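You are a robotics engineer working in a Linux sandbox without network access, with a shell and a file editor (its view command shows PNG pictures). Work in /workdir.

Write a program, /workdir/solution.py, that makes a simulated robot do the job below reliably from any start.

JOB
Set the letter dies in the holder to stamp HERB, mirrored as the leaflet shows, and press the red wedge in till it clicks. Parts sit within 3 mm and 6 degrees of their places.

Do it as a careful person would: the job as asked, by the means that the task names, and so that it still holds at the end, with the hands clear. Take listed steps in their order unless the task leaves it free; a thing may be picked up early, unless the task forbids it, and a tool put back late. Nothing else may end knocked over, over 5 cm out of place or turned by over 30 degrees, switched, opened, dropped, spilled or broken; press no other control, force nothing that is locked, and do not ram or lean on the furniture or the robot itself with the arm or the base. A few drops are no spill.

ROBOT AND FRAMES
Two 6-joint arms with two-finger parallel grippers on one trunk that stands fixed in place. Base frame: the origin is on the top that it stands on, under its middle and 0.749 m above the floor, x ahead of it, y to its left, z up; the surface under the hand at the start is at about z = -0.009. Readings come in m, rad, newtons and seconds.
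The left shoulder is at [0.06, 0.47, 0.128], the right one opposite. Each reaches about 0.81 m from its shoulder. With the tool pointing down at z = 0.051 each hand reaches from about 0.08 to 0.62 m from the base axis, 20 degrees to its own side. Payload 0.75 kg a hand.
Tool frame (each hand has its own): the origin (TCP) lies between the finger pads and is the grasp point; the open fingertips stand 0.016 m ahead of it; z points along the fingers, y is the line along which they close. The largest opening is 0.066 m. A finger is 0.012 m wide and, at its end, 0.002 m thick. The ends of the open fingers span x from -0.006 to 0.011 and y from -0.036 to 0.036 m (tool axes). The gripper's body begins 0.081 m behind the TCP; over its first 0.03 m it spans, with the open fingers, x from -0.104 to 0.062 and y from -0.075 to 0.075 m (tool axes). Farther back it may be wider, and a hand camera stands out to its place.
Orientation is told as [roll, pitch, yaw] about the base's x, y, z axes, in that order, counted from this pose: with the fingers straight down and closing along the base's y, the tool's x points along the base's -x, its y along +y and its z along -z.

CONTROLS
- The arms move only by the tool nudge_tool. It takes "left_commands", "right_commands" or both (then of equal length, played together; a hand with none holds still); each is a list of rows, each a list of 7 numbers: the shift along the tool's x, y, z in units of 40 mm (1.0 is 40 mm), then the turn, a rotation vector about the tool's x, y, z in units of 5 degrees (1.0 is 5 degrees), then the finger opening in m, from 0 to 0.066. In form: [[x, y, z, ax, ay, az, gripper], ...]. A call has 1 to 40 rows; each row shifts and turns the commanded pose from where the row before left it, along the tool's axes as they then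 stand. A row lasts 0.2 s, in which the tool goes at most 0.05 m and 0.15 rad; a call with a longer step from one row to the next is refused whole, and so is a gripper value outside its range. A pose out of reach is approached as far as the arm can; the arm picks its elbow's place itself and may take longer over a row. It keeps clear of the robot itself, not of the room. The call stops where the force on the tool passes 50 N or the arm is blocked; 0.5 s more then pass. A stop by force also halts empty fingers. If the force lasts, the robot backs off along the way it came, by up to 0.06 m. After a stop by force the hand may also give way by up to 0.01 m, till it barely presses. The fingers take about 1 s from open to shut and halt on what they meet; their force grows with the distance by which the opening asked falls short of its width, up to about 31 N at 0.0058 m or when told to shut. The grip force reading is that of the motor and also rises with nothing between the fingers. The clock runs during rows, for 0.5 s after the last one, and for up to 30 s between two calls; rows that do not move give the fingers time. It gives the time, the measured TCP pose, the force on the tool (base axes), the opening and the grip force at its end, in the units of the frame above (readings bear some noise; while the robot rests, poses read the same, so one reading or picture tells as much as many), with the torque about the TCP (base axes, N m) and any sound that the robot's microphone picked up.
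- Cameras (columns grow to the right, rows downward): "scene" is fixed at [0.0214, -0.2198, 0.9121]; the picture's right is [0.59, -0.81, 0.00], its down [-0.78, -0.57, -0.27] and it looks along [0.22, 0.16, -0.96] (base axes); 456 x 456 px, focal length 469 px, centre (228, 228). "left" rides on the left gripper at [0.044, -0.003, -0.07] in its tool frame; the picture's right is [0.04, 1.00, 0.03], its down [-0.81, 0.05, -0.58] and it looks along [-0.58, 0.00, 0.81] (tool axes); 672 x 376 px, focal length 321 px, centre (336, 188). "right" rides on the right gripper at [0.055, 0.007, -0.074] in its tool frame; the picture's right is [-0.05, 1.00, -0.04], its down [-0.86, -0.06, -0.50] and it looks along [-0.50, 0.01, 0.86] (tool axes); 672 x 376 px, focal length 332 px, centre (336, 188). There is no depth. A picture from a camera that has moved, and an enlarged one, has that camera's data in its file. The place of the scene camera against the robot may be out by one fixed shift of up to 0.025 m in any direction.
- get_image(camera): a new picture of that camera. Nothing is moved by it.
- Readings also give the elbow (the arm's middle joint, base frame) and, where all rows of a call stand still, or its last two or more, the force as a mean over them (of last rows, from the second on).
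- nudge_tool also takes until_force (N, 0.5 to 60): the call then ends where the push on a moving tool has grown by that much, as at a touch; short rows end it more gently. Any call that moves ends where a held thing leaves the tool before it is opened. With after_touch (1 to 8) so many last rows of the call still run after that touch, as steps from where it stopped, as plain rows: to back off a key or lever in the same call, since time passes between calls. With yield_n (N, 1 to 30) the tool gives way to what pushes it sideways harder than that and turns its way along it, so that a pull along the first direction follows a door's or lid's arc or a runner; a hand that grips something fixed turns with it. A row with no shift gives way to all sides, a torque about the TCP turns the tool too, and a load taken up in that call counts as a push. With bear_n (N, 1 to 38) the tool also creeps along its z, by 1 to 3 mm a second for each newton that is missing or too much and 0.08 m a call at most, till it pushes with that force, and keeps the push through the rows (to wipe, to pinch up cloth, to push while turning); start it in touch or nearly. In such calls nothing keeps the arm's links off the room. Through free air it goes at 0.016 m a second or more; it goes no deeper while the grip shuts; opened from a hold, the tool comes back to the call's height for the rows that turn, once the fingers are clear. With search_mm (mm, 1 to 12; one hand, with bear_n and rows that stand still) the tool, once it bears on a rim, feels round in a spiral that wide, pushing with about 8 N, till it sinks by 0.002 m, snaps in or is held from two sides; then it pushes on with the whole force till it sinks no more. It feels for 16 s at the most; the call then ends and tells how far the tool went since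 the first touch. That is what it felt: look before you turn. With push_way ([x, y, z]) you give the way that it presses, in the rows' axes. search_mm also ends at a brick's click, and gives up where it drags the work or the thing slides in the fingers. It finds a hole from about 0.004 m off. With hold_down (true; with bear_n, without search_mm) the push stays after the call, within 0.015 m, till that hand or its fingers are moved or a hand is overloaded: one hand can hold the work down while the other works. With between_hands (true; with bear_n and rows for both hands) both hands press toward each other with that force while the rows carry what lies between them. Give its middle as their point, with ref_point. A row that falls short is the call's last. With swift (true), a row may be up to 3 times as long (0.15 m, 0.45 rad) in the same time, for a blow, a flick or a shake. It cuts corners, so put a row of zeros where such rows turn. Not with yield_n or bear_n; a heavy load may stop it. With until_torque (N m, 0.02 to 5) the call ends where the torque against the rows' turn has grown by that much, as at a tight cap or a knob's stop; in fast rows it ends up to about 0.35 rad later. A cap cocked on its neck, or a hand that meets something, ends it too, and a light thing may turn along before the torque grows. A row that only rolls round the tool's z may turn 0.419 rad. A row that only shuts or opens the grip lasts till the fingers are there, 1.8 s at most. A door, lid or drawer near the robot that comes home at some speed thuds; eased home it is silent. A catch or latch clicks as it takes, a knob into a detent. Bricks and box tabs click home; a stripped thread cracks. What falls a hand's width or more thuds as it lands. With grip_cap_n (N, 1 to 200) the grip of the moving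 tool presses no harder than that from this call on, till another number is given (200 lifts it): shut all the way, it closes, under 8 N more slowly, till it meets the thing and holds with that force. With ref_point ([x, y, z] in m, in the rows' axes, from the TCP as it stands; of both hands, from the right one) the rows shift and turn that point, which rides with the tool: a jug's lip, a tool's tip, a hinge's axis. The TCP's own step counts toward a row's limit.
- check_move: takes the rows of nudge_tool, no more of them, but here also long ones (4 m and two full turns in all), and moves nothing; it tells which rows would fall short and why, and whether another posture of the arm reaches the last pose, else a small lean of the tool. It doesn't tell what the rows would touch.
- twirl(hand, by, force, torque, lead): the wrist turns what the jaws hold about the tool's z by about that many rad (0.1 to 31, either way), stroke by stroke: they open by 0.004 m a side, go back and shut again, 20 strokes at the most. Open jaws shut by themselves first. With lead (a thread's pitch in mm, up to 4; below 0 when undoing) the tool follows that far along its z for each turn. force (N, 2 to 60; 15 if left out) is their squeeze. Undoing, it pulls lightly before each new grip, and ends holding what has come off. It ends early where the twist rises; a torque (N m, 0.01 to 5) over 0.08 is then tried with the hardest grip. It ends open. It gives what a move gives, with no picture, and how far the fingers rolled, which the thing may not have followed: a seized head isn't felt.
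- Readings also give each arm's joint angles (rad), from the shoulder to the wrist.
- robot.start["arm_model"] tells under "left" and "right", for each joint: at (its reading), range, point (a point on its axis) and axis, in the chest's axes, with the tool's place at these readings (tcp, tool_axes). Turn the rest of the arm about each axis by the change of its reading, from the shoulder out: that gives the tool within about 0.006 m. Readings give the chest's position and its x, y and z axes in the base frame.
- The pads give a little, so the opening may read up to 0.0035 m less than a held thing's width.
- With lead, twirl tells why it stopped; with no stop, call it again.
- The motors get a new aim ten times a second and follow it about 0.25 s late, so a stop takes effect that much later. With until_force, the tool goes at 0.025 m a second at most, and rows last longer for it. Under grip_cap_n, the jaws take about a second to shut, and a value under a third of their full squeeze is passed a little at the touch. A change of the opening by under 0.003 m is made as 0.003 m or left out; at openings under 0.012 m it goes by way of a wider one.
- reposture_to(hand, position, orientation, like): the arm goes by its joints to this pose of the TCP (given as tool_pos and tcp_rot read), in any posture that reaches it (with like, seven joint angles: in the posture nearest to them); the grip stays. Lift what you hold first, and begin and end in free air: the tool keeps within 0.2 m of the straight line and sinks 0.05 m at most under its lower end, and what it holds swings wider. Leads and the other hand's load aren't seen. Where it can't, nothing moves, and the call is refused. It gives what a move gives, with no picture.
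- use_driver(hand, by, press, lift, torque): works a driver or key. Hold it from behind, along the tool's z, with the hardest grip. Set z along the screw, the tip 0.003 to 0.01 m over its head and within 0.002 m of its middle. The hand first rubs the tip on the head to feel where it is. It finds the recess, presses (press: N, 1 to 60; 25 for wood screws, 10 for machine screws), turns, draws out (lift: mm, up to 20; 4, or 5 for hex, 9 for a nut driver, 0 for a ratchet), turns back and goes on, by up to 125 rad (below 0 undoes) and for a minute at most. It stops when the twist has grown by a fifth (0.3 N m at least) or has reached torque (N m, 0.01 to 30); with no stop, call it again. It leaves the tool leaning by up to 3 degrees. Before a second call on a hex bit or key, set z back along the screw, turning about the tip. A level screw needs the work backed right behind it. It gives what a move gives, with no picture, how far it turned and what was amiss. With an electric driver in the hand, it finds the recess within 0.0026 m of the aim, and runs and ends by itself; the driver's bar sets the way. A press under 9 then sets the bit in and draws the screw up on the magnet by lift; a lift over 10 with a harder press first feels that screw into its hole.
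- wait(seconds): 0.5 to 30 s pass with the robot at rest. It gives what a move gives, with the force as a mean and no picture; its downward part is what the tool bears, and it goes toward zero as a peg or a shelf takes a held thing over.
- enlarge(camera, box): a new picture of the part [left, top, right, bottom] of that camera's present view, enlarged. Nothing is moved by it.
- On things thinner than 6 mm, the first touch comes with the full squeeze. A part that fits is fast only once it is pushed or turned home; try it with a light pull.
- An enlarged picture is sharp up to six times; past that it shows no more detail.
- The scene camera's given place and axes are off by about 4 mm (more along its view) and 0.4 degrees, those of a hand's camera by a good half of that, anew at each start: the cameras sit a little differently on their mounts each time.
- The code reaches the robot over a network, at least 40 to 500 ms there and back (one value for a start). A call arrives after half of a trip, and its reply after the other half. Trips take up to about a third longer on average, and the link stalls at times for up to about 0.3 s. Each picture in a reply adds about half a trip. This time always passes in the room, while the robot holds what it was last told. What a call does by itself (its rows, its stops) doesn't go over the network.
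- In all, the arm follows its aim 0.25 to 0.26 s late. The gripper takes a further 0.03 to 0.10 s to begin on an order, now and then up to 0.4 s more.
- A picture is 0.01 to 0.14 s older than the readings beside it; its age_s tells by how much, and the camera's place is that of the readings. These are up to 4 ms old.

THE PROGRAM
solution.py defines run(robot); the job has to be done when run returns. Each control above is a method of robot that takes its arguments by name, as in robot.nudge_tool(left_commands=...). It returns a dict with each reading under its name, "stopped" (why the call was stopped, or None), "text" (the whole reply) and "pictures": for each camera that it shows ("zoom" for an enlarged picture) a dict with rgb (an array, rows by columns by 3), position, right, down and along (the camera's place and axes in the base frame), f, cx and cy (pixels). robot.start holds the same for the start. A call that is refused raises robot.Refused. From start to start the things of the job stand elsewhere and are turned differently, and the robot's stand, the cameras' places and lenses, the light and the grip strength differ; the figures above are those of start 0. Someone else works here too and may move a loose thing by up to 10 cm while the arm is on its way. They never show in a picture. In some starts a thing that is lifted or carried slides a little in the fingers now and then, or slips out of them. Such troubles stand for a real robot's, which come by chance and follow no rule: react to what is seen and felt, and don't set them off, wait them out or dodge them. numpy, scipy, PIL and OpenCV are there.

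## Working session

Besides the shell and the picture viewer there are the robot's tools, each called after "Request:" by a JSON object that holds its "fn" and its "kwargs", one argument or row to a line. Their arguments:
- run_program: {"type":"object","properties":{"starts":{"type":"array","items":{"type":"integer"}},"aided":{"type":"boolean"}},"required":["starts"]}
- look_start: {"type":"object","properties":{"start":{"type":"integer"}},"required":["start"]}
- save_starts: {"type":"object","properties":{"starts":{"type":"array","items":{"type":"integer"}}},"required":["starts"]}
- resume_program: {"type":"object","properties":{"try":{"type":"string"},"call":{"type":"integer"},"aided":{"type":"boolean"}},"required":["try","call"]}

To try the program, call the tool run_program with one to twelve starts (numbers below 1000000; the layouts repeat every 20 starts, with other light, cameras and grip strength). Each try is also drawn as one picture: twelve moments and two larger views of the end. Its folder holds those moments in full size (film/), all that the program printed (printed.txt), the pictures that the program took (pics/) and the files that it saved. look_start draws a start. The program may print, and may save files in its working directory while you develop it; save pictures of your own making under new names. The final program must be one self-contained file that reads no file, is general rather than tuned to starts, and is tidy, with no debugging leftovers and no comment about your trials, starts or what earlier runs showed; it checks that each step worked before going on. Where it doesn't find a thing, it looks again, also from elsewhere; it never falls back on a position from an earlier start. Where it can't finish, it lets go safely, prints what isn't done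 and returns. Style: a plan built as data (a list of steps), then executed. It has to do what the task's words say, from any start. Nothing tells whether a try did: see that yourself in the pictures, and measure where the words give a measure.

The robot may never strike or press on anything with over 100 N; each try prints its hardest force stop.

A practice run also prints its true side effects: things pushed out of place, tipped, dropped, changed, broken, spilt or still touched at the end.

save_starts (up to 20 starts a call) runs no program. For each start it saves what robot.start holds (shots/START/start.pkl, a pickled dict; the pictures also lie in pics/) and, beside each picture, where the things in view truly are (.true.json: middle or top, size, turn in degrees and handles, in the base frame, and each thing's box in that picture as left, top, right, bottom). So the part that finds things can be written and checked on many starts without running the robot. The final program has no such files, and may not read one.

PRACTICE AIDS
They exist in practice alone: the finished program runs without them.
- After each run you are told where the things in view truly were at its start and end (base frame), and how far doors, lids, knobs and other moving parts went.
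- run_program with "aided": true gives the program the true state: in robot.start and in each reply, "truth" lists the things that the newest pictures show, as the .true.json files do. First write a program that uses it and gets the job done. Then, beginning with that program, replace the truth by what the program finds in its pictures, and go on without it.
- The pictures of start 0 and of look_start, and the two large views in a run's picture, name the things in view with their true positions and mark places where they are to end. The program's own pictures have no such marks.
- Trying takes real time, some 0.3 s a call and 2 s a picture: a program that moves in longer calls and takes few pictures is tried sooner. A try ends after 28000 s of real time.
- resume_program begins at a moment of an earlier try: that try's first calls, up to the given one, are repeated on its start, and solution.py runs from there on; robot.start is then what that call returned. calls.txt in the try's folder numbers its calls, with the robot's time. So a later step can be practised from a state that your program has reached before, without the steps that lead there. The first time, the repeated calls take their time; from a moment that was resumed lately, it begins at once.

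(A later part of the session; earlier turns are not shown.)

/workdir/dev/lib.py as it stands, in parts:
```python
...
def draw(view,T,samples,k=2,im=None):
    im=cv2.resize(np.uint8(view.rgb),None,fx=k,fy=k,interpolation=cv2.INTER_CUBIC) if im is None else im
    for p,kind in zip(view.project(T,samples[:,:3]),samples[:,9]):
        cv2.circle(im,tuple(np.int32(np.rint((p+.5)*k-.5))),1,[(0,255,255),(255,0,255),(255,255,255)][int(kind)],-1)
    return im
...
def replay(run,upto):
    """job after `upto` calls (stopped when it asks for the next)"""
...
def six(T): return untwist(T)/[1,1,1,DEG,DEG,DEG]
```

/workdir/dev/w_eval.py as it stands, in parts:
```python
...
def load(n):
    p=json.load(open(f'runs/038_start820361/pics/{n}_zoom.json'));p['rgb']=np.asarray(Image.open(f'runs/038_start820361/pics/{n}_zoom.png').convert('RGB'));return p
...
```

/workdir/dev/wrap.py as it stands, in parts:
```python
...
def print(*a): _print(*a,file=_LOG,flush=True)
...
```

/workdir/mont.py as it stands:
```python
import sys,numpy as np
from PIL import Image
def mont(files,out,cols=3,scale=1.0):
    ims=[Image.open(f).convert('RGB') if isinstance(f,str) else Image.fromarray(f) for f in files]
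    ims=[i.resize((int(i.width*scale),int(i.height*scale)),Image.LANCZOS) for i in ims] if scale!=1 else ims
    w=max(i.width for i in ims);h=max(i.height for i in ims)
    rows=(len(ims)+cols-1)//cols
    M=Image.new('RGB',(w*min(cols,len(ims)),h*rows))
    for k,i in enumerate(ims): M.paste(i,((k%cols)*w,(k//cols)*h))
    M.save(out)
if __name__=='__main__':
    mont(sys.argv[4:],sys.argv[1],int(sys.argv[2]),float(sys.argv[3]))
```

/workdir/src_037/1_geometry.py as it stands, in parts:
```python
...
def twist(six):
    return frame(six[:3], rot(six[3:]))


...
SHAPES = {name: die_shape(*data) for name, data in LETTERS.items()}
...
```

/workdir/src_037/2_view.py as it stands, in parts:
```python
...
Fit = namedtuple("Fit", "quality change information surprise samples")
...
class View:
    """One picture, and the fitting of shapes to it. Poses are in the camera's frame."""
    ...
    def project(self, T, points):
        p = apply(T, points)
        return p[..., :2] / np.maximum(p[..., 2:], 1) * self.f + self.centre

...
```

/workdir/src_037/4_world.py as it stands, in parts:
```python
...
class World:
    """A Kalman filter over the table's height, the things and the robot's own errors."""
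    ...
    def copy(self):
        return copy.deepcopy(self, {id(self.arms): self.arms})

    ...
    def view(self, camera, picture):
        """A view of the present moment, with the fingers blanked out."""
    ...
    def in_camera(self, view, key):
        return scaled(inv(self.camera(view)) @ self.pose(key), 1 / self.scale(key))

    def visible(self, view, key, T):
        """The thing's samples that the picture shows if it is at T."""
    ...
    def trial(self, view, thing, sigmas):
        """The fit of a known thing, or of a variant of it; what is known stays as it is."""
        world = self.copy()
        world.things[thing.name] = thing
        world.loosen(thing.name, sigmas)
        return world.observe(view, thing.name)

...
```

```bash
cd /workdir && cat src/3_arm.py src/5_space.py src/6_planner.py; cat dev/wrap.py dev/w2.py dev/lib.py dev/ed.py
```

```text
# ---------------------------------------------------------------- arms

class Arm:
    """Kinematics and motion of one arm, in terms of its own readings."""

    UPPER, FORE, HAND = math.hypot(300, 59.55), 300.0, 199.7
    BEND = math.atan2(59.55, 300)
    LOWEST = np.array([-0.6, -1.2, 0.45, -2.8, 0.2, -2.98])
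    HIGHEST = np.array([2.2, 1.19, 2.7, 2.8, 2.15, 2.98])
    SAG = np.array([0, 44, 38, 90, 60, 0]) / 1e6  # under the arm's weight, per mm of lever
    GIVE = np.array([0, 4.3, 4.3, 0, 0, 0]) / 1e6  # under a push, per N and mm of lever

    def __init__(self, robot, side, sounds):
        self.robot, self.side, self.sounds = robot, side, sounds
        self.sign = 1 if side == "right" else -1
        self.shoulder = np.array([60, -470 * self.sign, 128])
        self.take(robot.start)
        self.mount = inv(self.fk(self.joints)) @ camera_pose(robot.start["pictures"][side])
        self.opening = 66.0
        self.slack = np.array([4.5, 11.5, 7, 0.8, 0.5, 2.5]) / 1000  # lag by friction
        self.drift = np.zeros(6)
        # The hand begins commanded straight down; its tilt is the sag of shoulder and elbow.
        sag = np.clip(self.joints @ (0, 1, 1, 0, 1, 0) - math.pi, 0, 0.04)
        self.command = self.fk(self.joints - sag * np.array([0, 0.5, 0.5, 0, 0, 0]))

    def fk(self, q):
        waist = rot(self.sign * q[0] * Z)
        upper, fore = waist @ rot((q[1] + self.BEND) * Y), waist @ rot((q[1] + q[2]) * Y)
        R = fore @ rot(self.sign * q[3] * Z) @ rot(q[4] * Y) @ rot(self.sign * q[5] * Z)
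        return frame(self.shoulder + (self.UPPER * upper + self.FORE * fore + self.HAND * R) @ Z, R)

    def ik(self, T):
        """Joint angles for a pose or a stack of poses; the arm is straight if out of reach."""
        x, y, z = (T[..., :3, 3] - self.HAND * T[..., :3, 2] - self.shoulder).T
        heading, pitch = np.arctan2(y, x), np.arctan2(np.hypot(x, y), z)
        span = np.clip(np.sqrt(x * x + y * y + z * z), 50, self.UPPER + self.FORE - 0.01)
        share = (span ** 2 + self.UPPER ** 2 - self.FORE ** 2) / (2 * span)
        upper = pitch - np.arccos(share / self.UPPER)
        fore = pitch + np.arccos((span - share) / self.FORE)
        undo = Rotation.from_euler("zy", np.stack([-heading, -fore], -1)).as_matrix()
        M = np.moveaxis(undo @ T[..., :3, :3], (-2, -1), (0, 1))
        return np.stack([self.sign * heading, upper - self.BEND, fore - upper + self.BEND,
                         self.sign * np.arctan2(M[1, 2], M[0, 2]), np.arccos(M[2, 2].clip(-1, 1)),
                         self.sign * np.arctan2(M[2, 1], -M[2, 0])], -1)

    def room(self, joints):
        return np.minimum(joints - self.LOWEST, self.HIGHEST - joints).min(-1)

    def take(self, reply):
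        """Read the joints, refined by the finer reading of the tool's position."""
        coarse = np.delete(reply[f"{self.side}_joint angles"], 2)
        position, J = slope(lambda d: self.fk(coarse + d)[:3, 3], 6)
        miss = np.array(reply[f"{self.side}_tool_pos"]) * 1000 - position
        self.joints = coarse + J.T @ np.linalg.solve(J @ J.T + 400 ** 2 * np.eye(3), miss)
        self.width = reply[f"{self.side}_grip_width"] * 1000
        self.sounds.append(str(reply.get("heard")))
        self.reply = reply

    def send(self, poses):
        """Command the poses one after another. After a stop, the arm holds where it is."""
        units = np.repeat([40, 5 * DEG], 3)
        for first in range(0, len(poses), 40):
            chain = [self.command, *poses[first:first + 40]]
            rows = [np.r_[untwist(inv(a) @ b) / units, self.opening / 1000].tolist()
                    for a, b in zip(chain, chain[1:])]
            self.take(self.robot.nudge_tool(**{f"{self.side}_commands": rows}))
            self.command = chain[-1]
            if self.reply["stopped"]:
                self.command = self.fk(self.joints + self.lead(self.joints))
                raise Trouble(f"the {self.side} arm stopped: {self.reply['stopped']}")

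    def follow(self, path, pace=1.0):
        """Command the joints through the given angles, in rows as short as the pace asks."""
        poses, last = [], self.ik(self.command)
        for joints in path:
            step = untwist(inv(self.fk(last)) @ self.fk(joints))
            count = int(max(norm(step[:3]) / 30, norm(step[3:]) / 0.12) / pace) + 1
            poses += [self.fk(q) for q in np.linspace(last, joints, count + 1)[1:]]
            last = joints
        self.send(poses + poses[-1:])

    def lead(self, joints, way=0):
        """What to add to the command so that joints moving that way come to rest on it."""
        lever = slope(lambda d: apply(self.fk(joints + d), -100 * Z), 6)[1][2]
        return self.drift + self.SAG * lever + self.slack * np.sign(way)

    def glide(self, path, pace=1.0):
        """Take up the slack where the path begins, then move along it."""
        ways = np.diff(path, axis=0)
        self.follow([q + self.lead(q, way) for q, way in zip(path, [ways[0], *ways])], pace)

    def reconcile(self):
        """In free air, the command is no farther from the joints than sag and friction explain."""
        rest, most = self.joints + self.lead(self.joints), self.slack + 0.007
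        self.command = self.fk(self.ik(self.command).clip(rest - most, rest + most))

    def absorb_drift(self):
        """Put the drift learnt at this posture down to an error in the reckoned command."""
        self.command, self.drift = self.fk(self.ik(self.command) - self.drift), np.zeros(6)

    def creep(self, goal, free):
        """A slow move. In free air, what it falls short by corrects the next one."""
        start, way = self.joints, np.sign(goal - self.joints)
        self.glide([start, goal], 0.2)
        if free:
            lag = self.ik(self.command) - self.joints - self.lead(self.joints)
            moved = (self.joints - start) * way > 0.0015
            surprise = lag - np.where(moved, self.slack * way, lag.clip(-self.slack, self.slack))
            surprise = surprise.clip(-0.008, 0.008)
            self.drift = (self.drift + 0.6 * surprise).clip(-0.025, 0.025)
            self.slack[:3] = (self.slack + 0.15 * surprise * way).clip(0.002, 0.02)[:3]

    def spare(self, goal, point, leeway):
        """Joint angles that put a point of the tool where the goal does, left to the wrist
        as long as the sticky waist, shoulder and elbow are within the leeway of the goal."""
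        wanted = self.fk(goal)
        movers = abs(goal - self.joints) >= (leeway[0], 0, leeway[2], 0, 0, 0)

        def miss(joints):
            T = self.fk(joints)
            return np.r_[(apply(T, point) - apply(wanted, point)) * (1, 1, 0.15),
                         8 * rotvec(T @ inv(wanted))]

        for _ in range(2):
            joints = np.where(movers, goal, self.joints)
            error, J = slope(lambda d: miss(joints + d), 6)
            joints[movers] -= np.linalg.pinv(J[:, movers]) @ error
            movers[1] = abs(joints[1] - self.joints[1]) >= leeway[1]
        return joints

    def bear(self, joints, force):
        """Push straight down with the fingertips from a posture in which they touch."""
        lever = slope(lambda d: apply(self.fk(joints + d), TIP), 6)[1][2]
        self.follow([joints + self.lead(joints) - self.GIVE * lever * force], 0.1)

    def grip(self, opening):
        self.opening = opening
        self.send([self.command] * 4)


# ---------------------------------------------------------------- free space

Edge = namedtuple("Edge", "length heading distance")  # of a line on the table, seen from the base


def lattice(*axes):
    return np.array(list(itertools.product(*axes)), float)


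def gripper_points(opening):
    """Points on the fingers, the gripper's body, its camera and the wrist, in the tool frame."""
    roots = [side * (opening / 2 + y) for side in (1, -1) for y in (0, 14, 28)]
    return np.vstack([
        *[finger_corners(opening, side, back)
          for side in (1, -1) for back in (0, 7, 11, 20, 31, 43, 55)],
        lattice((-28, 0, 28), roots, (-52, -65)),
        lattice((-28, -6, 16, 38), np.linspace(-75, 75, 9), (-80,)),
        lattice((-28, 38), (-75, -50, 50, 75), (-100, -118)),
        lattice((-105, -80, -55), (-25, 0, 25), (-95,)),
        lattice((-105,), (-25, 0, 25), (-118, -140)),
        lattice((48, 72), (-20, 0, 20), (-73, -97, -118)),
        lattice((-35, 35), (-35, 35), (-170, -230))])


def box_distance(points, low, high):
    beyond = np.maximum(low - points, points - high)
    return norm(np.maximum(beyond, 0), axis=-1) + np.minimum(beyond.max(-1), 0)


class Space:
    """What the hands have to stay clear of."""

    POSTS = [((0, 0), 55, 110), ((-20, 0), 45, 900), ((60, 470), 115, 20), ((60, -470), 115, 20),
             ((60, 470), 80, 200), ((60, -470), 80, 200)]  # the robot's stand: axis, radius, top

    def __init__(self, world, views):
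        self.world, self.first_views = world, views
        self.leaflet = max(map(self.paper_edge, views))
        self.clutter = np.zeros((0, 3))

    def paper_edge(self, view):
        """The longest line in a view at which, going ahead, the green table gives way to paper."""
        distances, edges = np.arange(332, 628, 4), [Edge(80, 0, 1000)]
        grid = lattice(distances, range(-500, 500, 4), [self.world.table()]).reshape(-1, 250, 3)
        for heading in np.arange(-25, 26) * DEG:
            pixels = view.project(inv(self.world.camera(view)) @ frame(R=rot(heading * Z)), grid)
            redness, bright = (np.where(view.shows(pixels), sample(image, pixels), np.nan)
                               for image in (view.redness, view.rgb[..., 0]))
            steps = redness[:-4] < np.minimum(redness[4:] - 0.04, -0.02)
            steps &= bright[4:] > 1.2 * bright[:-4]
            lengths = gaussian_filter1d(4.0 * steps.sum(1), 1)
            edges.append(Edge(lengths.max(), heading, distances[lengths.argmax() + 2]))
        return max(edges)

    def blank_arms(self, view):
        eye, cube = inv(self.world.camera(view)), lattice(*[(-1, 1)] * 3)
        for arm in self.world.arms.values():
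            tool, elbow = self.world.pose(arm.side), np.array(arm.reply[f"{arm.side}_elbow"]) * 1000
            view.cover(eye @ tool, gripper_points(66))
            for end in (arm.shoulder, apply(tool, -arm.HAND * Z)):
                view.cover(eye, np.r_[elbow + 45 * cube, end + 35 * cube])

    def chart(self, scene):
        """Find the leaflet's front edge, and the places where the table isn't bare."""
        self.leaflet = max(map(self.paper_edge, [scene, *self.first_views]))
        grid = lattice(range(0, 760, 4), range(-500, 500, 4), [self.world.table()])
        pixels = scene.project(inv(self.world.camera(scene)), grid).reshape(-1, 250, 2)
        self.clutter = grid[sample(abs(scene.maps[0][PLAIN]), pixels).ravel() > 0.72]

    def before_leaflet(self, points):
        ahead = points @ rot(self.leaflet.heading * Z)[:, 0]
        return self.leaflet.distance - ahead + 0.25 * (points[..., 2] - self.world.table())

    def distance(self, points, ignore=()):
        """How far points are from the leaflet, the robot's stand and the things."""
        world, least = self.world, self.before_leaflet(points) - 6
        for axis, radius, top in self.POSTS:
            aside = norm(points[..., :2] - axis, axis=-1) - radius
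            least = np.minimum(least, np.maximum(aside, points[..., 2] - top))
        low = points[..., 2] < world.table() + 70
        for key in set(world.things) - set(ignore):
            scale = world.scale(key)
            local = apply(inv(world.pose(key)), points[low])
            gaps = [box_distance(local, *box * scale) for box in SHAPES[key].boxes]
            least[low] = np.min([least[low], *gaps], axis=0)
        return least

    def clearance(self, poses, opening, ignore=()):
        """For tool poses, the hand's least gap to anything, less a margin that grows upward."""
        local = gripper_points(opening)
        points = apply_each(poses, local)
        gaps = np.minimum(self.distance(points, ignore), points[..., 2] - self.world.table())
        return (gaps - 0.05 * norm(local - TIP, axis=1)).min(1)

    def explain_clutter(self, view):
        """Drop the clutter that is only a known thing, as this view saw it."""
        eye, world = self.world.camera(view)[:3, 3], self.world
        for key in world.things:
            M = scaled(inv(world.pose(key)), 1 / world.scale())
            points = apply(M, self.clutter / world.scale())
            hidden = SHAPES[key].hides(apply(M, eye / world.scale()), points, 22)
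            self.clutter = self.clutter[~hidden]

    def crowding(self, points, radius):
        tree = KDTree(self.clutter[:, :2])
        return tree.query_ball_point(points[..., :2], radius, return_length=True)

    def over_clutter(self, poses):
        """Whether the hand's body comes down near something unknown."""
        local = gripper_points(0)
        points = apply_each(poses, local[local[:, 2] < -60])
        low = points[..., 2] < self.world.table() + 55
        low[low] = self.crowding(points[low], 25) > 20
        return low.any(1)

    def bare_spots(self, name):
        """A few roomy places on the table, spread out between the arms."""
        spots = lattice(range(120, 420, 15), range(-300, 301, 15), [self.world.table() + 12])
        room = self.distance(spots, [name])
        worth = np.minimum(room, 55) - 0.3 * self.crowding(spots, 45) - 0.02 * abs(spots[:, 1])
        worth[room < 35] -= 100
        chosen = []
        for spot in spots[np.argsort(-worth)] * (1, 1, 0):
            if all(norm(spot - other) > 60 for other in chosen):
                chosen.append(spot)
        return chosen[:10]


# ---------------------------------------------------------------- choosing grasps

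Grasp = namedtuple("Grasp", "arm pose span")  # the tool's pose in the part's frame
JAW_ROOM = 13.0


class Planner:
    """Finds the cheapest chain of grasps and set-downs that brings a part to its seat."""

    REGRASP = 1.5

    def __init__(self, world, space):
        self.world, self.space = world, space
        self.failed = []  # tool poses of the grasps that didn't work

    def grasps(self, name):
        shape, scale, found = SHAPES[name], self.world.scale(), []
        for across, pitch in itertools.product(AXES, np.arange(-180, 180, 15) * DEG):
            ahead = rot(pitch * across) @ (X if across[2] else -Z)
            R = np.c_[np.cross(across, ahead), across, ahead]
            height = shape.middle[2] if across[2] else 12.3 - 4.3 * np.clip(1.5 * ahead[2], -1, 1)
            for aside in (2.7, -2.7) if across[1] and ahead[2] < -0.9 else (0,):
                pose = frame(np.array([aside, 0, height]) * scale - R @ TIP, R)
                found += [Grasp(arm, pose, abs(shape.size @ across) * scale)
                          for arm in self.world.arms.values()]
        return found

    def strain(self, arm, poses):
        """How awkward tool poses are for an arm; infinite where it can't take them."""
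        joints = self.world.joints_for(arm, poses)
        room = arm.room(joints)
        cost = (4 * np.maximum(1.05 - joints[:, 2], 0) ** 2 + 4 * np.maximum(0.2 - room, 0)
                + np.arccos(-poses[:, 2, 2].clip(-1, 1)) ** 2 + 0.03 * abs(joints[:, 5]))
        return np.where(room > 0.03, cost, math.inf)

    def failures(self, poses):
        """For tool poses, how often a grasp much like it has failed."""
        return sum((norm(poses[:, :3, 3] - T[:3, 3], axis=1) < 20)
                   & (norm(poses[:, :3, :3] - T[:3, :3], axis=(1, 2)) < 0.55) for T in self.failed)

    def costs(self, name, poses, grasps, room=JAW_ROOM):
        """The cost of each grasp (columns) on the part at each of the poses (rows)."""
        table = np.full((len(poses), len(grasps)), math.inf)
        for column, (arm, grip, span) in enumerate(grasps):
            tools = np.array(poses) @ grip
            rows = np.flatnonzero(tools[:, 2, 2] < -0.55)
            if len(rows):
                tools = tools[rows]
                strain = np.mean([self.strain(arm, T) for T in
                                  (tools, raised(tools, 25), tools @ frame(-40 * Z))], axis=0)
                gap = self.space.clearance(tools, span + room, [name])
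                table[rows, column] = np.where(gap > -0.5, strain + 1 / (gap + 0.6), math.inf)
                table[rows, column] += 3 * (self.space.over_clutter(tools) + self.failures(tools))
        return table

    def seat(self, name):
        place = frame((SEATS[name], 0, FLOOR))
        return self.world.pose("holder") @ scaled(place, self.world.scale())

    def seat_costs(self, name, grasps):
        """Fingers that close along the row of dies can't set a part into it."""
        seats = [raised(self.seat(name), 1) @ turn for turn in symmetries(name)]
        leaning = [self.seat(name) @ frame((-2, 0, 1)) @ turn for turn in symmetries(name)]
        costs = np.maximum(self.costs(name, seats, grasps), self.costs(name, leaning, grasps, -6))
        along = np.array([abs(grasp.pose[1, 1]) < 0.7 for grasp in grasps])
        return np.where(along, math.inf, costs)

    def stations(self, name):
        """Ways for the part to lie on bare spots of the table, and the cost onward from each."""
        now = self.world.pose(name)[2, :3]
        faces = [up for up in AXES if up is Z or up @ now > 0.98]
        if abs(now).max() <= 0.98 or now[2] < -0.98:
            faces = AXES
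        things = [Thing(name, "table", frame(spot, rot(yaw * DEG * Z)), resting(name, up))
                  for spot in self.space.bare_spots(name) for yaw in range(0, 360, 30)
                  for up in faces]
        poses = [self.world.pose("table") @ thing.base @ scaled(thing.rest, self.world.scale())
                 for thing in things]
        grasps = self.grasps(name)
        table, onward = self.costs(name, poses, grasps), self.seat_costs(name, grasps).min(0)
        for _ in range(3):
            lying = (table + onward).min(1) + self.REGRASP
            onward = np.minimum(onward, (table + lying[:, None]).min(0))
        return things, poses, lying, onward

    def choose_grasp(self, name):
        """The best grasp on the part as it lies; a shallow one where there is no room else."""
        for shallow in (frame(), frame(-7 * Z)):
            grasps = [grasp._replace(pose=grasp.pose @ shallow) for grasp in self.grasps(name)]
            here = self.costs(name, [self.world.pose(name)], grasps)[0]
            total = here + self.seat_costs(name, grasps).min(0)
            if total.min() >= here.min() + self.REGRASP:
                total = here + self.stations(name)[3]
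            if total.min() < math.inf:
                return grasps[total.argmin()]
        self.world.forget(name)
        raise Trouble(f"there is no way to take hold of {name}")

    def choose_station(self, name, grasp):
        """The best way to set the held part on the table: its cost, its pose and how it lies."""
        things, poses, onward, _ = self.stations(name)
        total = self.costs(name, poses, [grasp])[:, 0] + np.minimum(onward, 1000)
        return total.min(), poses[total.argmin()], things[total.argmin()]

    def choose_target(self, name, grasp):
        """The held part's next pose, and how it lies on the table there (None for its seat)."""
        direct = self.seat_costs(name, [grasp])[:, 0]
        options = [(direct.min(), self.seat(name) @ symmetries(name)[direct.argmin()], None)]
        if direct.min() > self.REGRASP:
            options.append(self.choose_station(name, grasp))
        cost, pose, lying = min(options, key=lambda option: option[0])
        if cost == math.inf:
            raise Trouble(f"there is no place to set {name} down")
        return pose, lying



# ---- dev wrapper
import pickle,traceback,time,inspect as _insp
np.set_printoptions(precision=1,suppress=True,linewidth=200,floatmode='fixed')
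_TN={n:f'letter {n.lower()} die' for n in 'BREHASL'};_TN.update(wedge='locking wedge',holder='die holder')
_LOG=open('log.txt','w');_print=print
def print(*a): _print(*a,file=_LOG,flush=True)
_L=dict(calls=[],moves=[],fits=[]);_S=dict(n=0,truth={},job=None)
class _Proxy:
    def __init__(s,r): s.r=r;s.start=r.start;s.Refused=r.Refused;_L['start']=r.start
    def __getattr__(s,k):
        def f(**kw):
            _S['n']+=1;o=getattr(s.r,k)(**kw);_L['calls'].append((k,kw,o))
            _S['truth']={t['name']:t for t in o.get('truth') or []}
            if k=='nudge_tool':
                extra=[l for l in o['text'].split('\n') if not l.startswith(('left','right','time_s','chest'))]
                if extra: print('   TEXT',_S['n'],extra)
            return o
        return f
def _who(): return [f.function for f in _insp.stack(0) if f.function not in('follow','move','go') and (f.function in vars(Job) or f.function in vars(Body) or f.function in('grip','feel','bear'))][:2]
def _six(T): return untwist(T)/[1,1,1,DEG,DEG,DEG]
def _rel(w,n):
    T=inv(_S['job'].planner.seat(n))@w.pose(n)
    return min((_six(T@t) for t in symmetries(n)),key=lambda v:norm(v[3:]))
def _true(w,key):
    t=_S['truth'].get(_TN[key]);h=_S['truth'].get('die holder')
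    return f" TRUE mid{rot(-h['yaw']*DEG*Z)@(np.array(t['centre'])-h['centre'])*1000-np.array([SEATS[key],0,FLOOR-13.5+SHAPES[key].size[2]/2])*w.scale()} {(t['yaw']-h['yaw']+180)%360-180} {t['tilt']}" if t and h else ''
_send=Arm.send
def send(s,poses,**k):
    q0=s.joints
    try: return _send(s,poses,**k)
    finally:
        w=_S['job'].world;held=w.children(s.side);who=_who()
        _L['moves'].append((_S['n'],s.side,who,q0,[s.ik(T) for T in poses],s.joints,s.reply[s.side+'_ft_force']))
        print(_S['n'],s.side[0],'<'.join(who),len(poses),'F',np.array(s.reply[s.side+'_ft_force']),'w%.1f'%s.width,k or '',(held[0],) if held else '',_rel(w,held[0]) if held and 'holder' in w.things else apply(w.pose(s.side),TIP),_true(w,held[0]) if held else _true(w,'wedge') if 'press' in who else '')
Arm.send=send
_obs=World.observe
def observe(w,view,key,*a,**k):
    if w is not _S['job'].world: return _obs(w,view,key,*a,**k)
    T0=w.in_camera(view,key);f=_obs(w,view,key,*a,**k)
    if f is not NO_FIT:
        T=w.in_camera(view,key);_L['fits'].append((_S['n'],key,f.quality,T0@twist(f.change),w.visible(view,key,T0@twist(f.change))))
        t=_S['truth'].get(_TN[key]);h=_S['truth'].get('die holder');ex=''
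        if key in PARTS and w.things[key].parent!='table' and 'holder' in w.things:
            ex=f'rel{_rel(w,key)}'
            ex+=_true(w,key)
        print('  ',_S['n'],'fit',view.camera[0],key,'%.2f'%f.quality,_six(twist(f.change)),ex)
    return f
World.observe=observe
def _trace(cls,name,show=lambda r:''):
    o=getattr(cls,name)
    def f(s,*a,**k):
        if cls is not World and cls is not Planner: print('>>',name,[x for x in a if isinstance(x,(str,list)) and name!='scan'])
        try: r=o(s,*a,**k)
        except Trouble as e: print('!! TROUBLE in',name,e);raise
        if show(r): print('  =',name,show(r))
        return r
    setattr(cls,name,f)
for _n in('survey','insert','pick','set_down','set_in','press','inspect','recover'): _trace(Job,_n)
_trace(Body,'scan');_trace(Body,'examine')
_trace(World,'identify',lambda r:f'{r[1].name} {r[0]:.2f} {r[1].base[:2,3]} up{r[1].rest[2,:3]}')
_trace(Planner,'choose_grasp',lambda g:f'{g.arm.side} y{g.pose[:3,1]} z{g.pose[:3,2]}')
_trace(Planner,'choose_target',lambda r:f'{"seat" if r[1] is None else "table"} {r[0][:3,3]} up{r[0][2,:3]}')
_init=Job.__init__
def init(s,r): _S['job']=s;_init(s,r)
Job.__init__=init
_run=run
def run(robot):
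    t=time.process_time()
    try: _run(_Proxy(robot))
    except Exception: print(traceback.format_exc())
    w=_S['job'].world
    print('cpu',round(time.process_time()-t),'scale %.3f'%w.scale(),[w[h,'joints']/DEG for h in w.arms])
    pickle.dump(_L,open('data.pkl','wb'))
exec(open('/workdir/dev/lib.py').read())
ims=[]
for n in(193,197,205):
    job,r=replay('039_start820361',n-1);w=job.world;v=pic(job,r,n);job.require(v,'holder')
    for s in(w.SLIP/10,w.SLIP):
        f=w.trial(v,w.things['wedge'],s);T=w.in_camera(v,'wedge')@twist(f.change)
        print(n,'%.2f %.1f'%(f.quality,f.surprise),f.samples,six(twist(f.change)))
        ims.append(draw(v,T,w.visible(v,'wedge',T),4)[480:840,1000:1440])
mont(ims[::2]+ims[1::2],'pics/a.png',3)
import sys,json,pickle,glob,time;sys.path.insert(0,'/workdir')
exec(''.join(open(f).read() for f in sorted(glob.glob('/workdir/src/[1-8]*.py'))))
from mont import mont
np.set_printoptions(precision=2,suppress=True,linewidth=200)
class Fake:
    def __init__(s,i): s.start=pickle.load(open(f'/workdir/shots/{i}/start.pkl','rb'))
def world(i=0):
    r=Fake(i);return World({h:Arm(r,h,set()) for h in('left','right')}),r
TN={n:f'letter {n.lower()} die' for n in 'BREHASL'};TN.update(wedge='locking wedge',holder='die holder')
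def draw(view,T,samples,k=2,im=None):
    im=cv2.resize(np.uint8(view.rgb),None,fx=k,fy=k,interpolation=cv2.INTER_CUBIC) if im is None else im
    for p,kind in zip(view.project(T,samples[:,:3]),samples[:,9]):
        cv2.circle(im,tuple(np.int32(np.rint((p+.5)*k-.5))),1,[(0,255,255),(255,0,255),(255,255,255)][int(kind)],-1)
    return im
def truth(i):
    out={}
    for f in glob.glob(f'/workdir/shots/{i%20}/pics/*.true.json'):
        d=json.load(open(f))
        for t in [v for v in d.values() if isinstance(v,list)][0]: out[t['name']]=t
    return out
class Stop(BaseException): pass
class Replay:
    class Refused(Exception): pass
    def __init__(s,run,upto):
        s.L=pickle.load(open(glob.glob('/workdir/runs/'+run)[0]+'/data.pkl','rb'));s.start=s.L['start'];s.n=0;s.upto=upto
    def __getattr__(s,k):
        def f(**kw):
            if s.n>=min(s.upto,len(s.L['calls'])): raise Stop
            kk,kkw,o=s.L['calls'][s.n];s.n+=1
            assert kk==k,(s.n,kk,k)
            return o
        return f
def replay(run,upto):
    """job after `upto` calls (stopped when it asks for the next)"""
    r=Replay(run,upto);job=Job(r)
    try:
        while job.remaining():
            try:
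                job.recover()
                while job.remaining(): job.perform(*job.remaining()[0])
            except Trouble as t: print('trouble',r.n,t)
    except Stop: pass
    return job,r
def pic(job,r,n):
    k,kw,o=r.L['calls'][n-1]
    return job.world.view(kw['camera'],list(o['pictures'].values())[0])
def six(T): return untwist(T)/[1,1,1,DEG,DEG,DEG]
def sub(p,*pairs):
    import glob
    p=glob.glob(f'/workdir/src/{p}_*')[0] if len(str(p))==1 else p
    s=open(p).read()
    for a,b in zip(pairs[::2],pairs[1::2]):
        if isinstance(a,tuple):
            i=s.index(a[0]);j=s.index(a[1],i) if a[1] else len(s);s=s[:i]+b+s[j:]
        else:
            assert s.count(a)==1,(s.count(a),a);s=s.replace(a,b)
    open(p,'w').write(s)
```

```bash
cd /workdir && time python dev/w2.py; tail -20 runs/038_start820361/calls.txt | cut -c1-200; cat runs/038_start820361/printed.txt | head -30
```

```text
trouble 59 the right arm stopped: stopped in row 9 (right hand): the held thing left the tool; the commanded pose is now the measured one
193 0.76 10.5 84 [-0.86  0.35  0.16  0.03 -0.09  0.45]
193 0.74 1.5 99 [-1.13  0.33 -0.24  0.37 -0.08 -0.65]
trouble 59 the right arm stopped: stopped in row 9 (right hand): the held thing left the tool; the commanded pose is now the measured one
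197 0.59 4.0 123 [-0.34  0.15 -0.24  0.47 -0.66 -0.61]
197 0.72 20.0 84 [-7.81  0.18 -7.24 -0.29 11.06 -0.1 ]
trouble 59 the right arm stopped: stopped in row 9 (right hand): the held thing left the tool; the commanded pose is now the measured one
205 0.21 9.5 123 [-0.23  0.38  0.86  0.38 -0.75 -0.89]
205 0.70 13.1 84 [-6.45  0.02 -3.2  -1.07 10.61 -0.08]
704 1422.1 s nudge_tool
705 1427.5 s nudge_tool
706 1432.8 s nudge_tool
707 1432.9 s get_image
708 1436.0 s nudge_tool
709 1437.9 s nudge_tool
710 1439.5 s nudge_tool
711 1440.9 s nudge_tool
712 1442.0 s nudge_tool
713 1443.4 s nudge_tool
714 1444.8 s nudge_tool
715 1446.3 s nudge_tool
716 1447.7 s nudge_tool
717 1449.1 s nudge_tool
718 1450.6 s nudge_tool
719 1451.8 s nudge_tool
720 1457.0 s nudge_tool
721 1459.5 s nudge_tool
722 1461.7 s nudge_tool
723 1467.2 s nudge_tool
Trouble: the left arm stopped: stopped in row 6 (left hand): the held thing left the tool; the commanded pose is now the measured one
Trouble: the left arm stopped: stopped in row 7 (left hand): the held thing left the tool; the commanded pose is now the measured one
Trouble: the right arm stopped: stopped in row 6 (right hand): the held thing left the tool; the commanded pose is now the measured one
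Trouble: the right arm stopped: stopped in row 6 (right hand): the held thing left the tool; the commanded pose is now the measured one
Trouble: the wedge didn't click
Trouble: the wedge didn't click
Trouble: the wedge didn't click
Trouble: the wedge didn't click
Trouble: the wedge didn't click
Trouble: the wedge didn't click
Trouble: the wedge didn't click
Trouble: the wedge didn't click
Trouble: the wedge didn't click
Trouble: the wedge didn't click
Trouble: the wedge didn't click
Trouble: the wedge didn't click
Trouble: the wedge didn't click
Trouble: the wedge didn't click
Trouble: the wedge didn't click
Trouble: the wedge didn't click
Trouble: the wedge didn't click
Trouble: the wedge didn't click
Trouble: the wedge didn't click
Trouble: the wedge didn't click
Not done: press wedge
Not done: inspect 
real	1m32.264s
user	1m31.856s
sys	0m0.584s
```

View /workdir/pics/a.png

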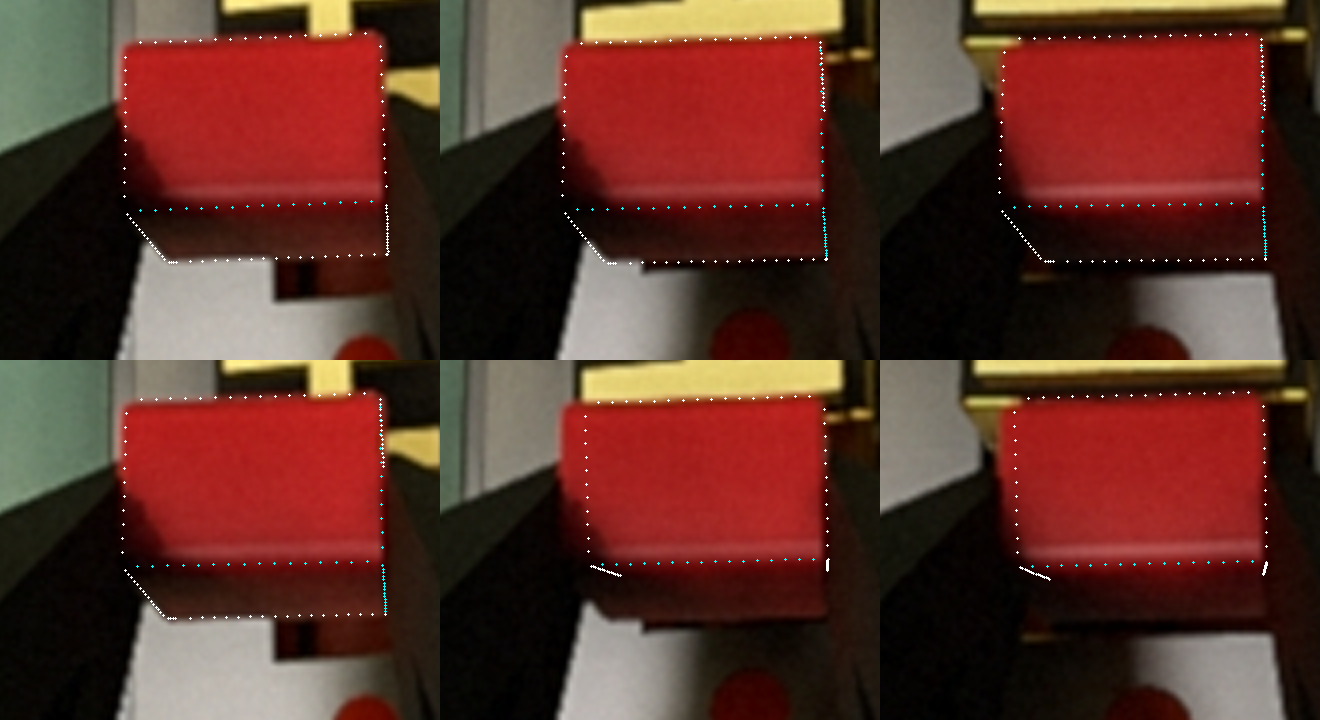

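```bash
cd /workdir && cat dev/watch_list.py; ls runs | tail -60 | tr '\n' ' '; ls runs/*/data.pkl | wc -l; nproc; free -g; df -h /workdir | tail -1
```

```text
import sys,glob,re,os
for d in sorted(glob.glob('/workdir/runs/0[23][0-9]_*')):
    if not os.path.exists(d+'/log.txt') or int(d.split('/')[-1][:3])<26: continue
    held=None;lastwho=''
    for l in open(d+'/log.txt'):
        m=re.match(r"(\d+) (.) (\S+) (\d+) F",l)
        if m:
            h=re.search(r"\('(\w+)',\)",l);held=h and h[1];lastwho=m[3];first=lastwho.startswith('pick')
        m=re.match(r"\s+(\d+) fit (.) (\w+) (.*)",l)
        if m and m[3]==held:
            if first: first=False;continue
            print(d.split('/')[-1],lastwho.split('<')[0],m[1],m[3],re.sub(' +',' ',m[4] if 'TRUE' in l and 'set_in' in lastwho else m[4].split('rel')[0]))
031_start2148 031_start2149 031_start2150 031_start2151 031_start2152 031_start2153 032_start2146 033_start14 033_start15 033_start16 033_start17 033_start18 033_start2142 034_start104679 034_start11020 034_start127881 034_start13022 034_start140003 034_start50014 034_start61235 034_start7016 034_start83457 034_start9018 035_start104679 035_start11020 035_start127881 035_start50014 036_start104679 036_start11020 036_start127881 036_start136 036_start2143 036_start2145 036_start2149 036_start50014 037_start100151 037_start11172 037_start14235 037_start212193 037_start30004 037_start313214 037_start41025 037_start5046 037_start66067 037_start7088 037_start88109 037_start9130 038_start16277 038_start22403 038_start415256 038_start517298 038_start618319 038_start719340 038_start820361 038_start921382 039_start820361 040_start820361 041_start820361 042_start820361 043_start820361 94
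2
               total        used        free      shared  buff/cache   available
Mem:               3           0           3           0           0           3
Swap:              0           0           0
/dev/vda        252G   16G   66G  20% /
```

```bash
cd /workdir && mkdir -p /tmp/wd && cat > dev/w3.py <<'E'
import os;os.environ['OMP_NUM_THREADS']='1';os.environ['OPENBLAS_NUM_THREADS']='1'
exec(open('/workdir/dev/lib.py').read())
cv2.setNumThreads(1)
run=sys.argv[1];out=[];cur={}
_w=World.watch
def watch(w,view,key):
    arms={s:copy.copy(a) for s,a in w.arms.items()}
    for a in arms.values(): a.robot=None;a.reply=None;a.sounds=[]
    c=copy.deepcopy(w,{id(w.arms):arms})
    out.append(dict(n=w.arms['left'].robot.n,key=key,world=c,camera=view.camera,picture=view.picture,joints=view.joints,covered=view.covered.copy()))
    return _w(w,view,key)
World.watch=watch
try: job,r=replay(run,10**6);print(run,'ok',r.n,len(r.L['calls']),len(out))
except Exception as e: print(run,'diverged',repr(e)[:60],len(out))
pickle.dump(out,open(f'/tmp/wd/{run}.pkl','wb'))
E
(ls -d runs/02[6-9]_*/data.pkl runs/03[0-9]_*/data.pkl | cut -d/ -f2 | sort -r | xargs -P2 -n1 python dev/w3.py > /tmp/w3.log 2>&1 &) ; sleep 560; cat /tmp/w3.log
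```

```text
trouble 34 the right arm stopped: stopped in row 7 (right hand): the held thing left the tool; the commanded pose is now the measured one
036_start50014 diverged AssertionError((125, 'nudge_tool', 'get_image')) 11
trouble 59 the right arm stopped: stopped in row 9 (right hand): the held thing left the tool; the commanded pose is now the measured one
039_start820361 ok 229 229 22
036_start2149 diverged AssertionError((79, 'nudge_tool', 'get_image')) 8
036_start2145 diverged AssertionError((81, 'nudge_tool', 'get_image')) 8
036_start2143 diverged AssertionError((84, 'nudge_tool', 'get_image')) 8
036_start136 diverged AssertionError((85, 'nudge_tool', 'get_image')) 8
trouble 32 B is not where it should be
trouble 70 B is not where it should be
036_start127881 diverged AssertionError((107, 'nudge_tool', 'get_image')) 8
036_start11020 diverged AssertionError((80, 'nudge_tool', 'get_image')) 8
036_start104679 diverged AssertionError((85, 'nudge_tool', 'get_image')) 8
trouble 55 B is not where it should be
035_start127881 diverged AssertionError((89, 'nudge_tool', 'get_image')) 8
trouble 33 the right arm stopped: stopped in row 6 (right hand): the held thing left the tool; the commanded pose is now the measured one
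trouble 118 R is not where it should be
035_start50014 diverged AssertionError((162, 'nudge_tool', 'get_image')) 13
035_start11020 diverged AssertionError((81, 'nudge_tool', 'get_image')) 8
033_start2142 diverged AssertionError((35, 'nudge_tool', 'get_image')) 1
033_start18 diverged AssertionError((37, 'nudge_tool', 'get_image')) 1
033_start17 diverged AssertionError((36, 'nudge_tool', 'get_image')) 1
trouble 34 the left arm stopped: stopped in row 7 (left hand): the held thing left the tool; the commanded pose is now the measured one
035_start104679 diverged AssertionError((151, 'nudge_tool', 'get_image')) 13
033_start16 diverged AssertionError((41, 'nudge_tool', 'get_image')) 1
033_start15 diverged AssertionError((45, 'nudge_tool', 'get_image')) 1
033_start14 diverged AssertionError((47, 'nudge_tool', 'get_image')) 1
trouble 119 the left arm stopped: stopped in row 5 (left hand): the held thing left the tool; the commanded pose is now the measured one
032_start2146 diverged AssertionError((129, 'enlarge', 'nudge_tool')) 13
trouble 121 H is not where it should be
031_start2153 ok 225 225 22
trouble 147 wedge is not where it should be
031_start2152 diverged AssertionError((155, 'nudge_tool', 'enlarge')) 16
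trouble 61 the right arm stopped: stopped in row 15 (right hand): the held thing left the tool; the commanded pose is now the measured one
031_start2150 diverged AssertionError((68, 'nudge_tool', 'enlarge')) 5
trouble 185 the right hand is held up
031_start2151 diverged AssertionError((188, 'nudge_tool', 'get_image')) 18
031_start2149 ok 182 182 20
trouble 41 the right arm stopped: stopped in row 12 (right hand): the held thing left the tool; the commanded pose is now the measured one
031_start2148 diverged AssertionError((52, 'enlarge', 'nudge_tool')) 1
trouble 114 H is not where it should be
031_start2145 diverged AssertionError((122, 'nudge_tool', 'enlarge')) 12
trouble 33 B is not where it should be
031_start2144 diverged AssertionError((40, 'nudge_tool', 'enlarge')) 0
trouble 63 the left arm stopped: stopped in row 5 (left hand): the held thing left the tool; the commanded pose is now the measured one
031_start2143 diverged AssertionError((73, 'nudge_tool', 'enlarge')) 5
trouble 79 E is not where it should be
031_start2142 diverged AssertionError((86, 'nudge_tool', 'enlarge')) 8
031_start2147 ok 261 261 26
trouble 35 B is not where it should be
030_start141 diverged AssertionError((46, 'enlarge', 'nudge_tool')) 0
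trouble 127 the right arm stopped: stopped in row 18 (right hand): the held thing left the tool; the commanded pose is now the measured one
030_start140 diverged AssertionError((134, 'nudge_tool', 'enlarge')) 13
trouble 39 B is not where it should be
030_start138 diverged AssertionError((50, 'enlarge', 'nudge_tool')) 0
030_start139 ok 200 200 22
trouble 52 B is not where it should be
030_start136 diverged AssertionError((61, 'nudge_tool', 'enlarge')) 4
030_start137 diverged AssertionError((156, 'get_image', 'nudge_tool')) 18
trouble 55 R is not where it should be
030_start135 diverged AssertionError((65, 'enlarge', 'nudge_tool')) 4
030_start133 ok 210 210 22
030_start134 ok 236 236 26
030_start132 ok 190 190 20
030_start131 ok 211 211 22
trouble 34 the left arm stopped: stopped in row 6 (left hand): the held thing left the tool; the commanded pose is now the measured one
030_start119 diverged AssertionError((41, 'nudge_tool', 'enlarge')) 1
trouble 54 R is not where it should be
029_start129 diverged AssertionError((61, 'nudge_tool', 'enlarge')) 4
029_start130 ok 194 194 22
029_start128 ok 204 204 22
029_start127 ok 229 229 24
029_start126 ok 202 202 22
trouble 37 the right arm stopped: stopped in row 7 (right hand): the held thing left the tool; the commanded pose is now the measured one
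029_start124 diverged AssertionError((46, 'enlarge', 'nudge_tool')) 1
trouble 157 the right hand is held up
029_start125 diverged AssertionError((161, 'get_image', 'nudge_tool')) 18
029_start123 ok 213 213 22
trouble 174 wedge is not where it should be
trouble 201 the right hand is held up
029_start122 diverged AssertionError((204, 'nudge_tool', 'get_image')) 20
```

```bash
cd /workdir; pgrep -af w3.py | head; grep -c . /tmp/w3.log; ls /tmp/wd | wc -l; du -sh /tmp/wd; cmp solution.py runs/037_start30004/solution.py && echo same; diff -r src src_037 && echo srcsame
```

```text
102
69
779M	/tmp/wd
same
srcsame
```

```bash
cd /workdir && cat > dev/w4.py <<'E'
import os;os.environ['OMP_NUM_THREADS']='1';os.environ['OPENBLAS_NUM_THREADS']='1'
exec(open('/workdir/dev/lib.py').read())
cv2.setNumThreads(1)
k=int(sys.argv[1]);res=[]
for f in sorted(glob.glob('/tmp/wd/*.pkl'))[k::2]:
    for i,d in enumerate(pickle.load(open(f,'rb'))):
        w=d['world'];v=View(d['camera'],d['picture'],d['joints']);v.covered=d['covered'];t=w.things[d['key']]
        still=w.trial(v,t,w.SLIP/10);row=dict(run=f.split('/')[-1][:-4],i=i,n=d['n'],key=d['key'],still=tuple(still))
        if still.quality<0.45 or still.surprise>13:
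            row['slid']=[tuple(w.trial(v,t,s)) for s in (w.SLIP,2.5*w.SLIP)]
        res.append(row)
pickle.dump(res,open(f'/tmp/w4_{k}.pkl','wb'))
E
time (python dev/w4.py 0 & python dev/w4.py 1; wait)
cat > dev/w5.py <<'E'
exec(open('/workdir/dev/lib.py').read())
R=sorted(sum((pickle.load(open(f'/tmp/w4_{k}.pkl','rb')) for k in (0,1)),[]),key=lambda r:(r['run'],r['n']))
print(len(R),sum(r['key']=='wedge' for r in R))
for r in R:
    s=Fit(*r['still'])
    if 'slid' in r and (r['key']=='wedge'):
        a=Fit(*r['slid'][0])
        print(r['run'],r['i'],r['n'],r['key'],'still %.2f %.0f %d'%(s.quality,s.surprise,s.samples),'| slid %.2f %.0f %d'%(a.quality,a.surprise,a.samples),np.round(six(twist(a.change))[[0,2,4]],1))
E
python dev/w5.py
```

```text
737 127
028_start113 19 176 wedge still 0.84 68 108 | slid 0.91 5 108 [ 0.6 -4.3 -3.9]
029_start110 19 168 wedge still 0.30 8 84 | slid 0.38 2 84 [-1.3  0.7  1.8]
029_start123 20 184 wedge still 0.85 14 108 | slid 0.83 4 108 [ 0.3 -1.1 -1.7]
029_start128 17 155 wedge still 0.84 41 104 | slid 0.86 8 104 [-2.1 -0.  -0.9]
030_start131 19 176 wedge still 0.82 19 84 | slid 0.23 8 108 [ 2.3 -1.4 -9.9]
030_start134 24 207 wedge still 0.86 17 108 | slid 0.88 3 108 [-0.1 -1.9 -2. ]
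030_start134 25 214 wedge still 0.85 27 84 | slid 0.84 8 88 [-1.6  2.3  7.6]
031_start2149 16 150 wedge still 0.25 2 84 | slid 0.74 0 84 [-0.6 -0.1  0.9]
031_start2153 17 178 wedge still 0.71 13 123 | slid 0.71 2 123 [-1.4 -0.9  0.1]
039_start820361 21 205 wedge still 0.21 10 123 | slid 0.70 13 84 [-6.5 -3.2 10.6]
real	0m26.181s
user	0m46.714s
sys	0m0.626s
```

```bash
cd /workdir && cat > dev/w6.py <<'E'
exec(open('/workdir/dev/lib.py').read())
ims=[]
for run,i in(('029_start110',19),('030_start131',19),('030_start134',24),('030_start134',25),('031_start2149',16),('039_start820361',21)):
    d=pickle.load(open(f'/tmp/wd/{run}.pkl','rb'))[i]
    w=d['world'];v=View(d['camera'],d['picture'],d['joints']);v.covered=d['covered']
    c=np.int32(3*v.project(w.in_camera(v,'wedge'),SHAPES['wedge'].middle))
    for s in(w.SLIP/10,w.SLIP):
        f=w.trial(v,w.things['wedge'],s);T=w.in_camera(v,'wedge')@twist(f.change)
        print(run,'%.2f %.1f'%(f.quality,f.surprise),f.samples,six(twist(f.change)))
        ims.append(draw(v,T,w.visible(v,'wedge',T),3)[c[1]-140:c[1]+140,c[0]-135:c[0]+135])
mont(ims[::2]+ims[1::2],'pics/a.png',6)
E
python dev/w6.py
```

```text
029_start110 0.30 7.9 84 [-0.8   0.3   0.2  -0.09  0.22 -0.12]
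029_start110 0.38 1.7 84 [-1.27  0.33  0.71 -0.22  1.83 -0.14]
030_start131 0.82 19.2 84 [-1.57  0.45 -2.09  0.25 -0.04  0.19]
030_start131 0.23 7.8 108 [ 2.28 -0.14 -1.36 -1.   -9.86 -0.63]
030_start134 0.86 17.3 108 [-0.03 -0.59 -1.56 -0.24 -0.3  -0.03]
030_start134 0.88 3.0 108 [-0.07 -0.6  -1.94 -0.31 -2.   -0.08]
030_start134 0.85 27.3 84 [ 0.81  0.56  1.95 -0.43 -2.11  0.03]
030_start134 0.84 8.3 88 [-1.58  0.71  2.33 -0.08  7.55  0.36]
031_start2149 0.25 1.5 84 [-0.05  0.95  0.56 -0.3   0.08  0.13]
031_start2149 0.74 0.2 84 [-0.57  0.36 -0.09  0.13  0.91  0.14]
039_start820361 0.21 9.5 123 [-0.23  0.38  0.86  0.38 -0.75 -0.89]
039_start820361 0.70 13.1 84 [-6.45  0.02 -3.2  -1.07 10.61 -0.08]
```

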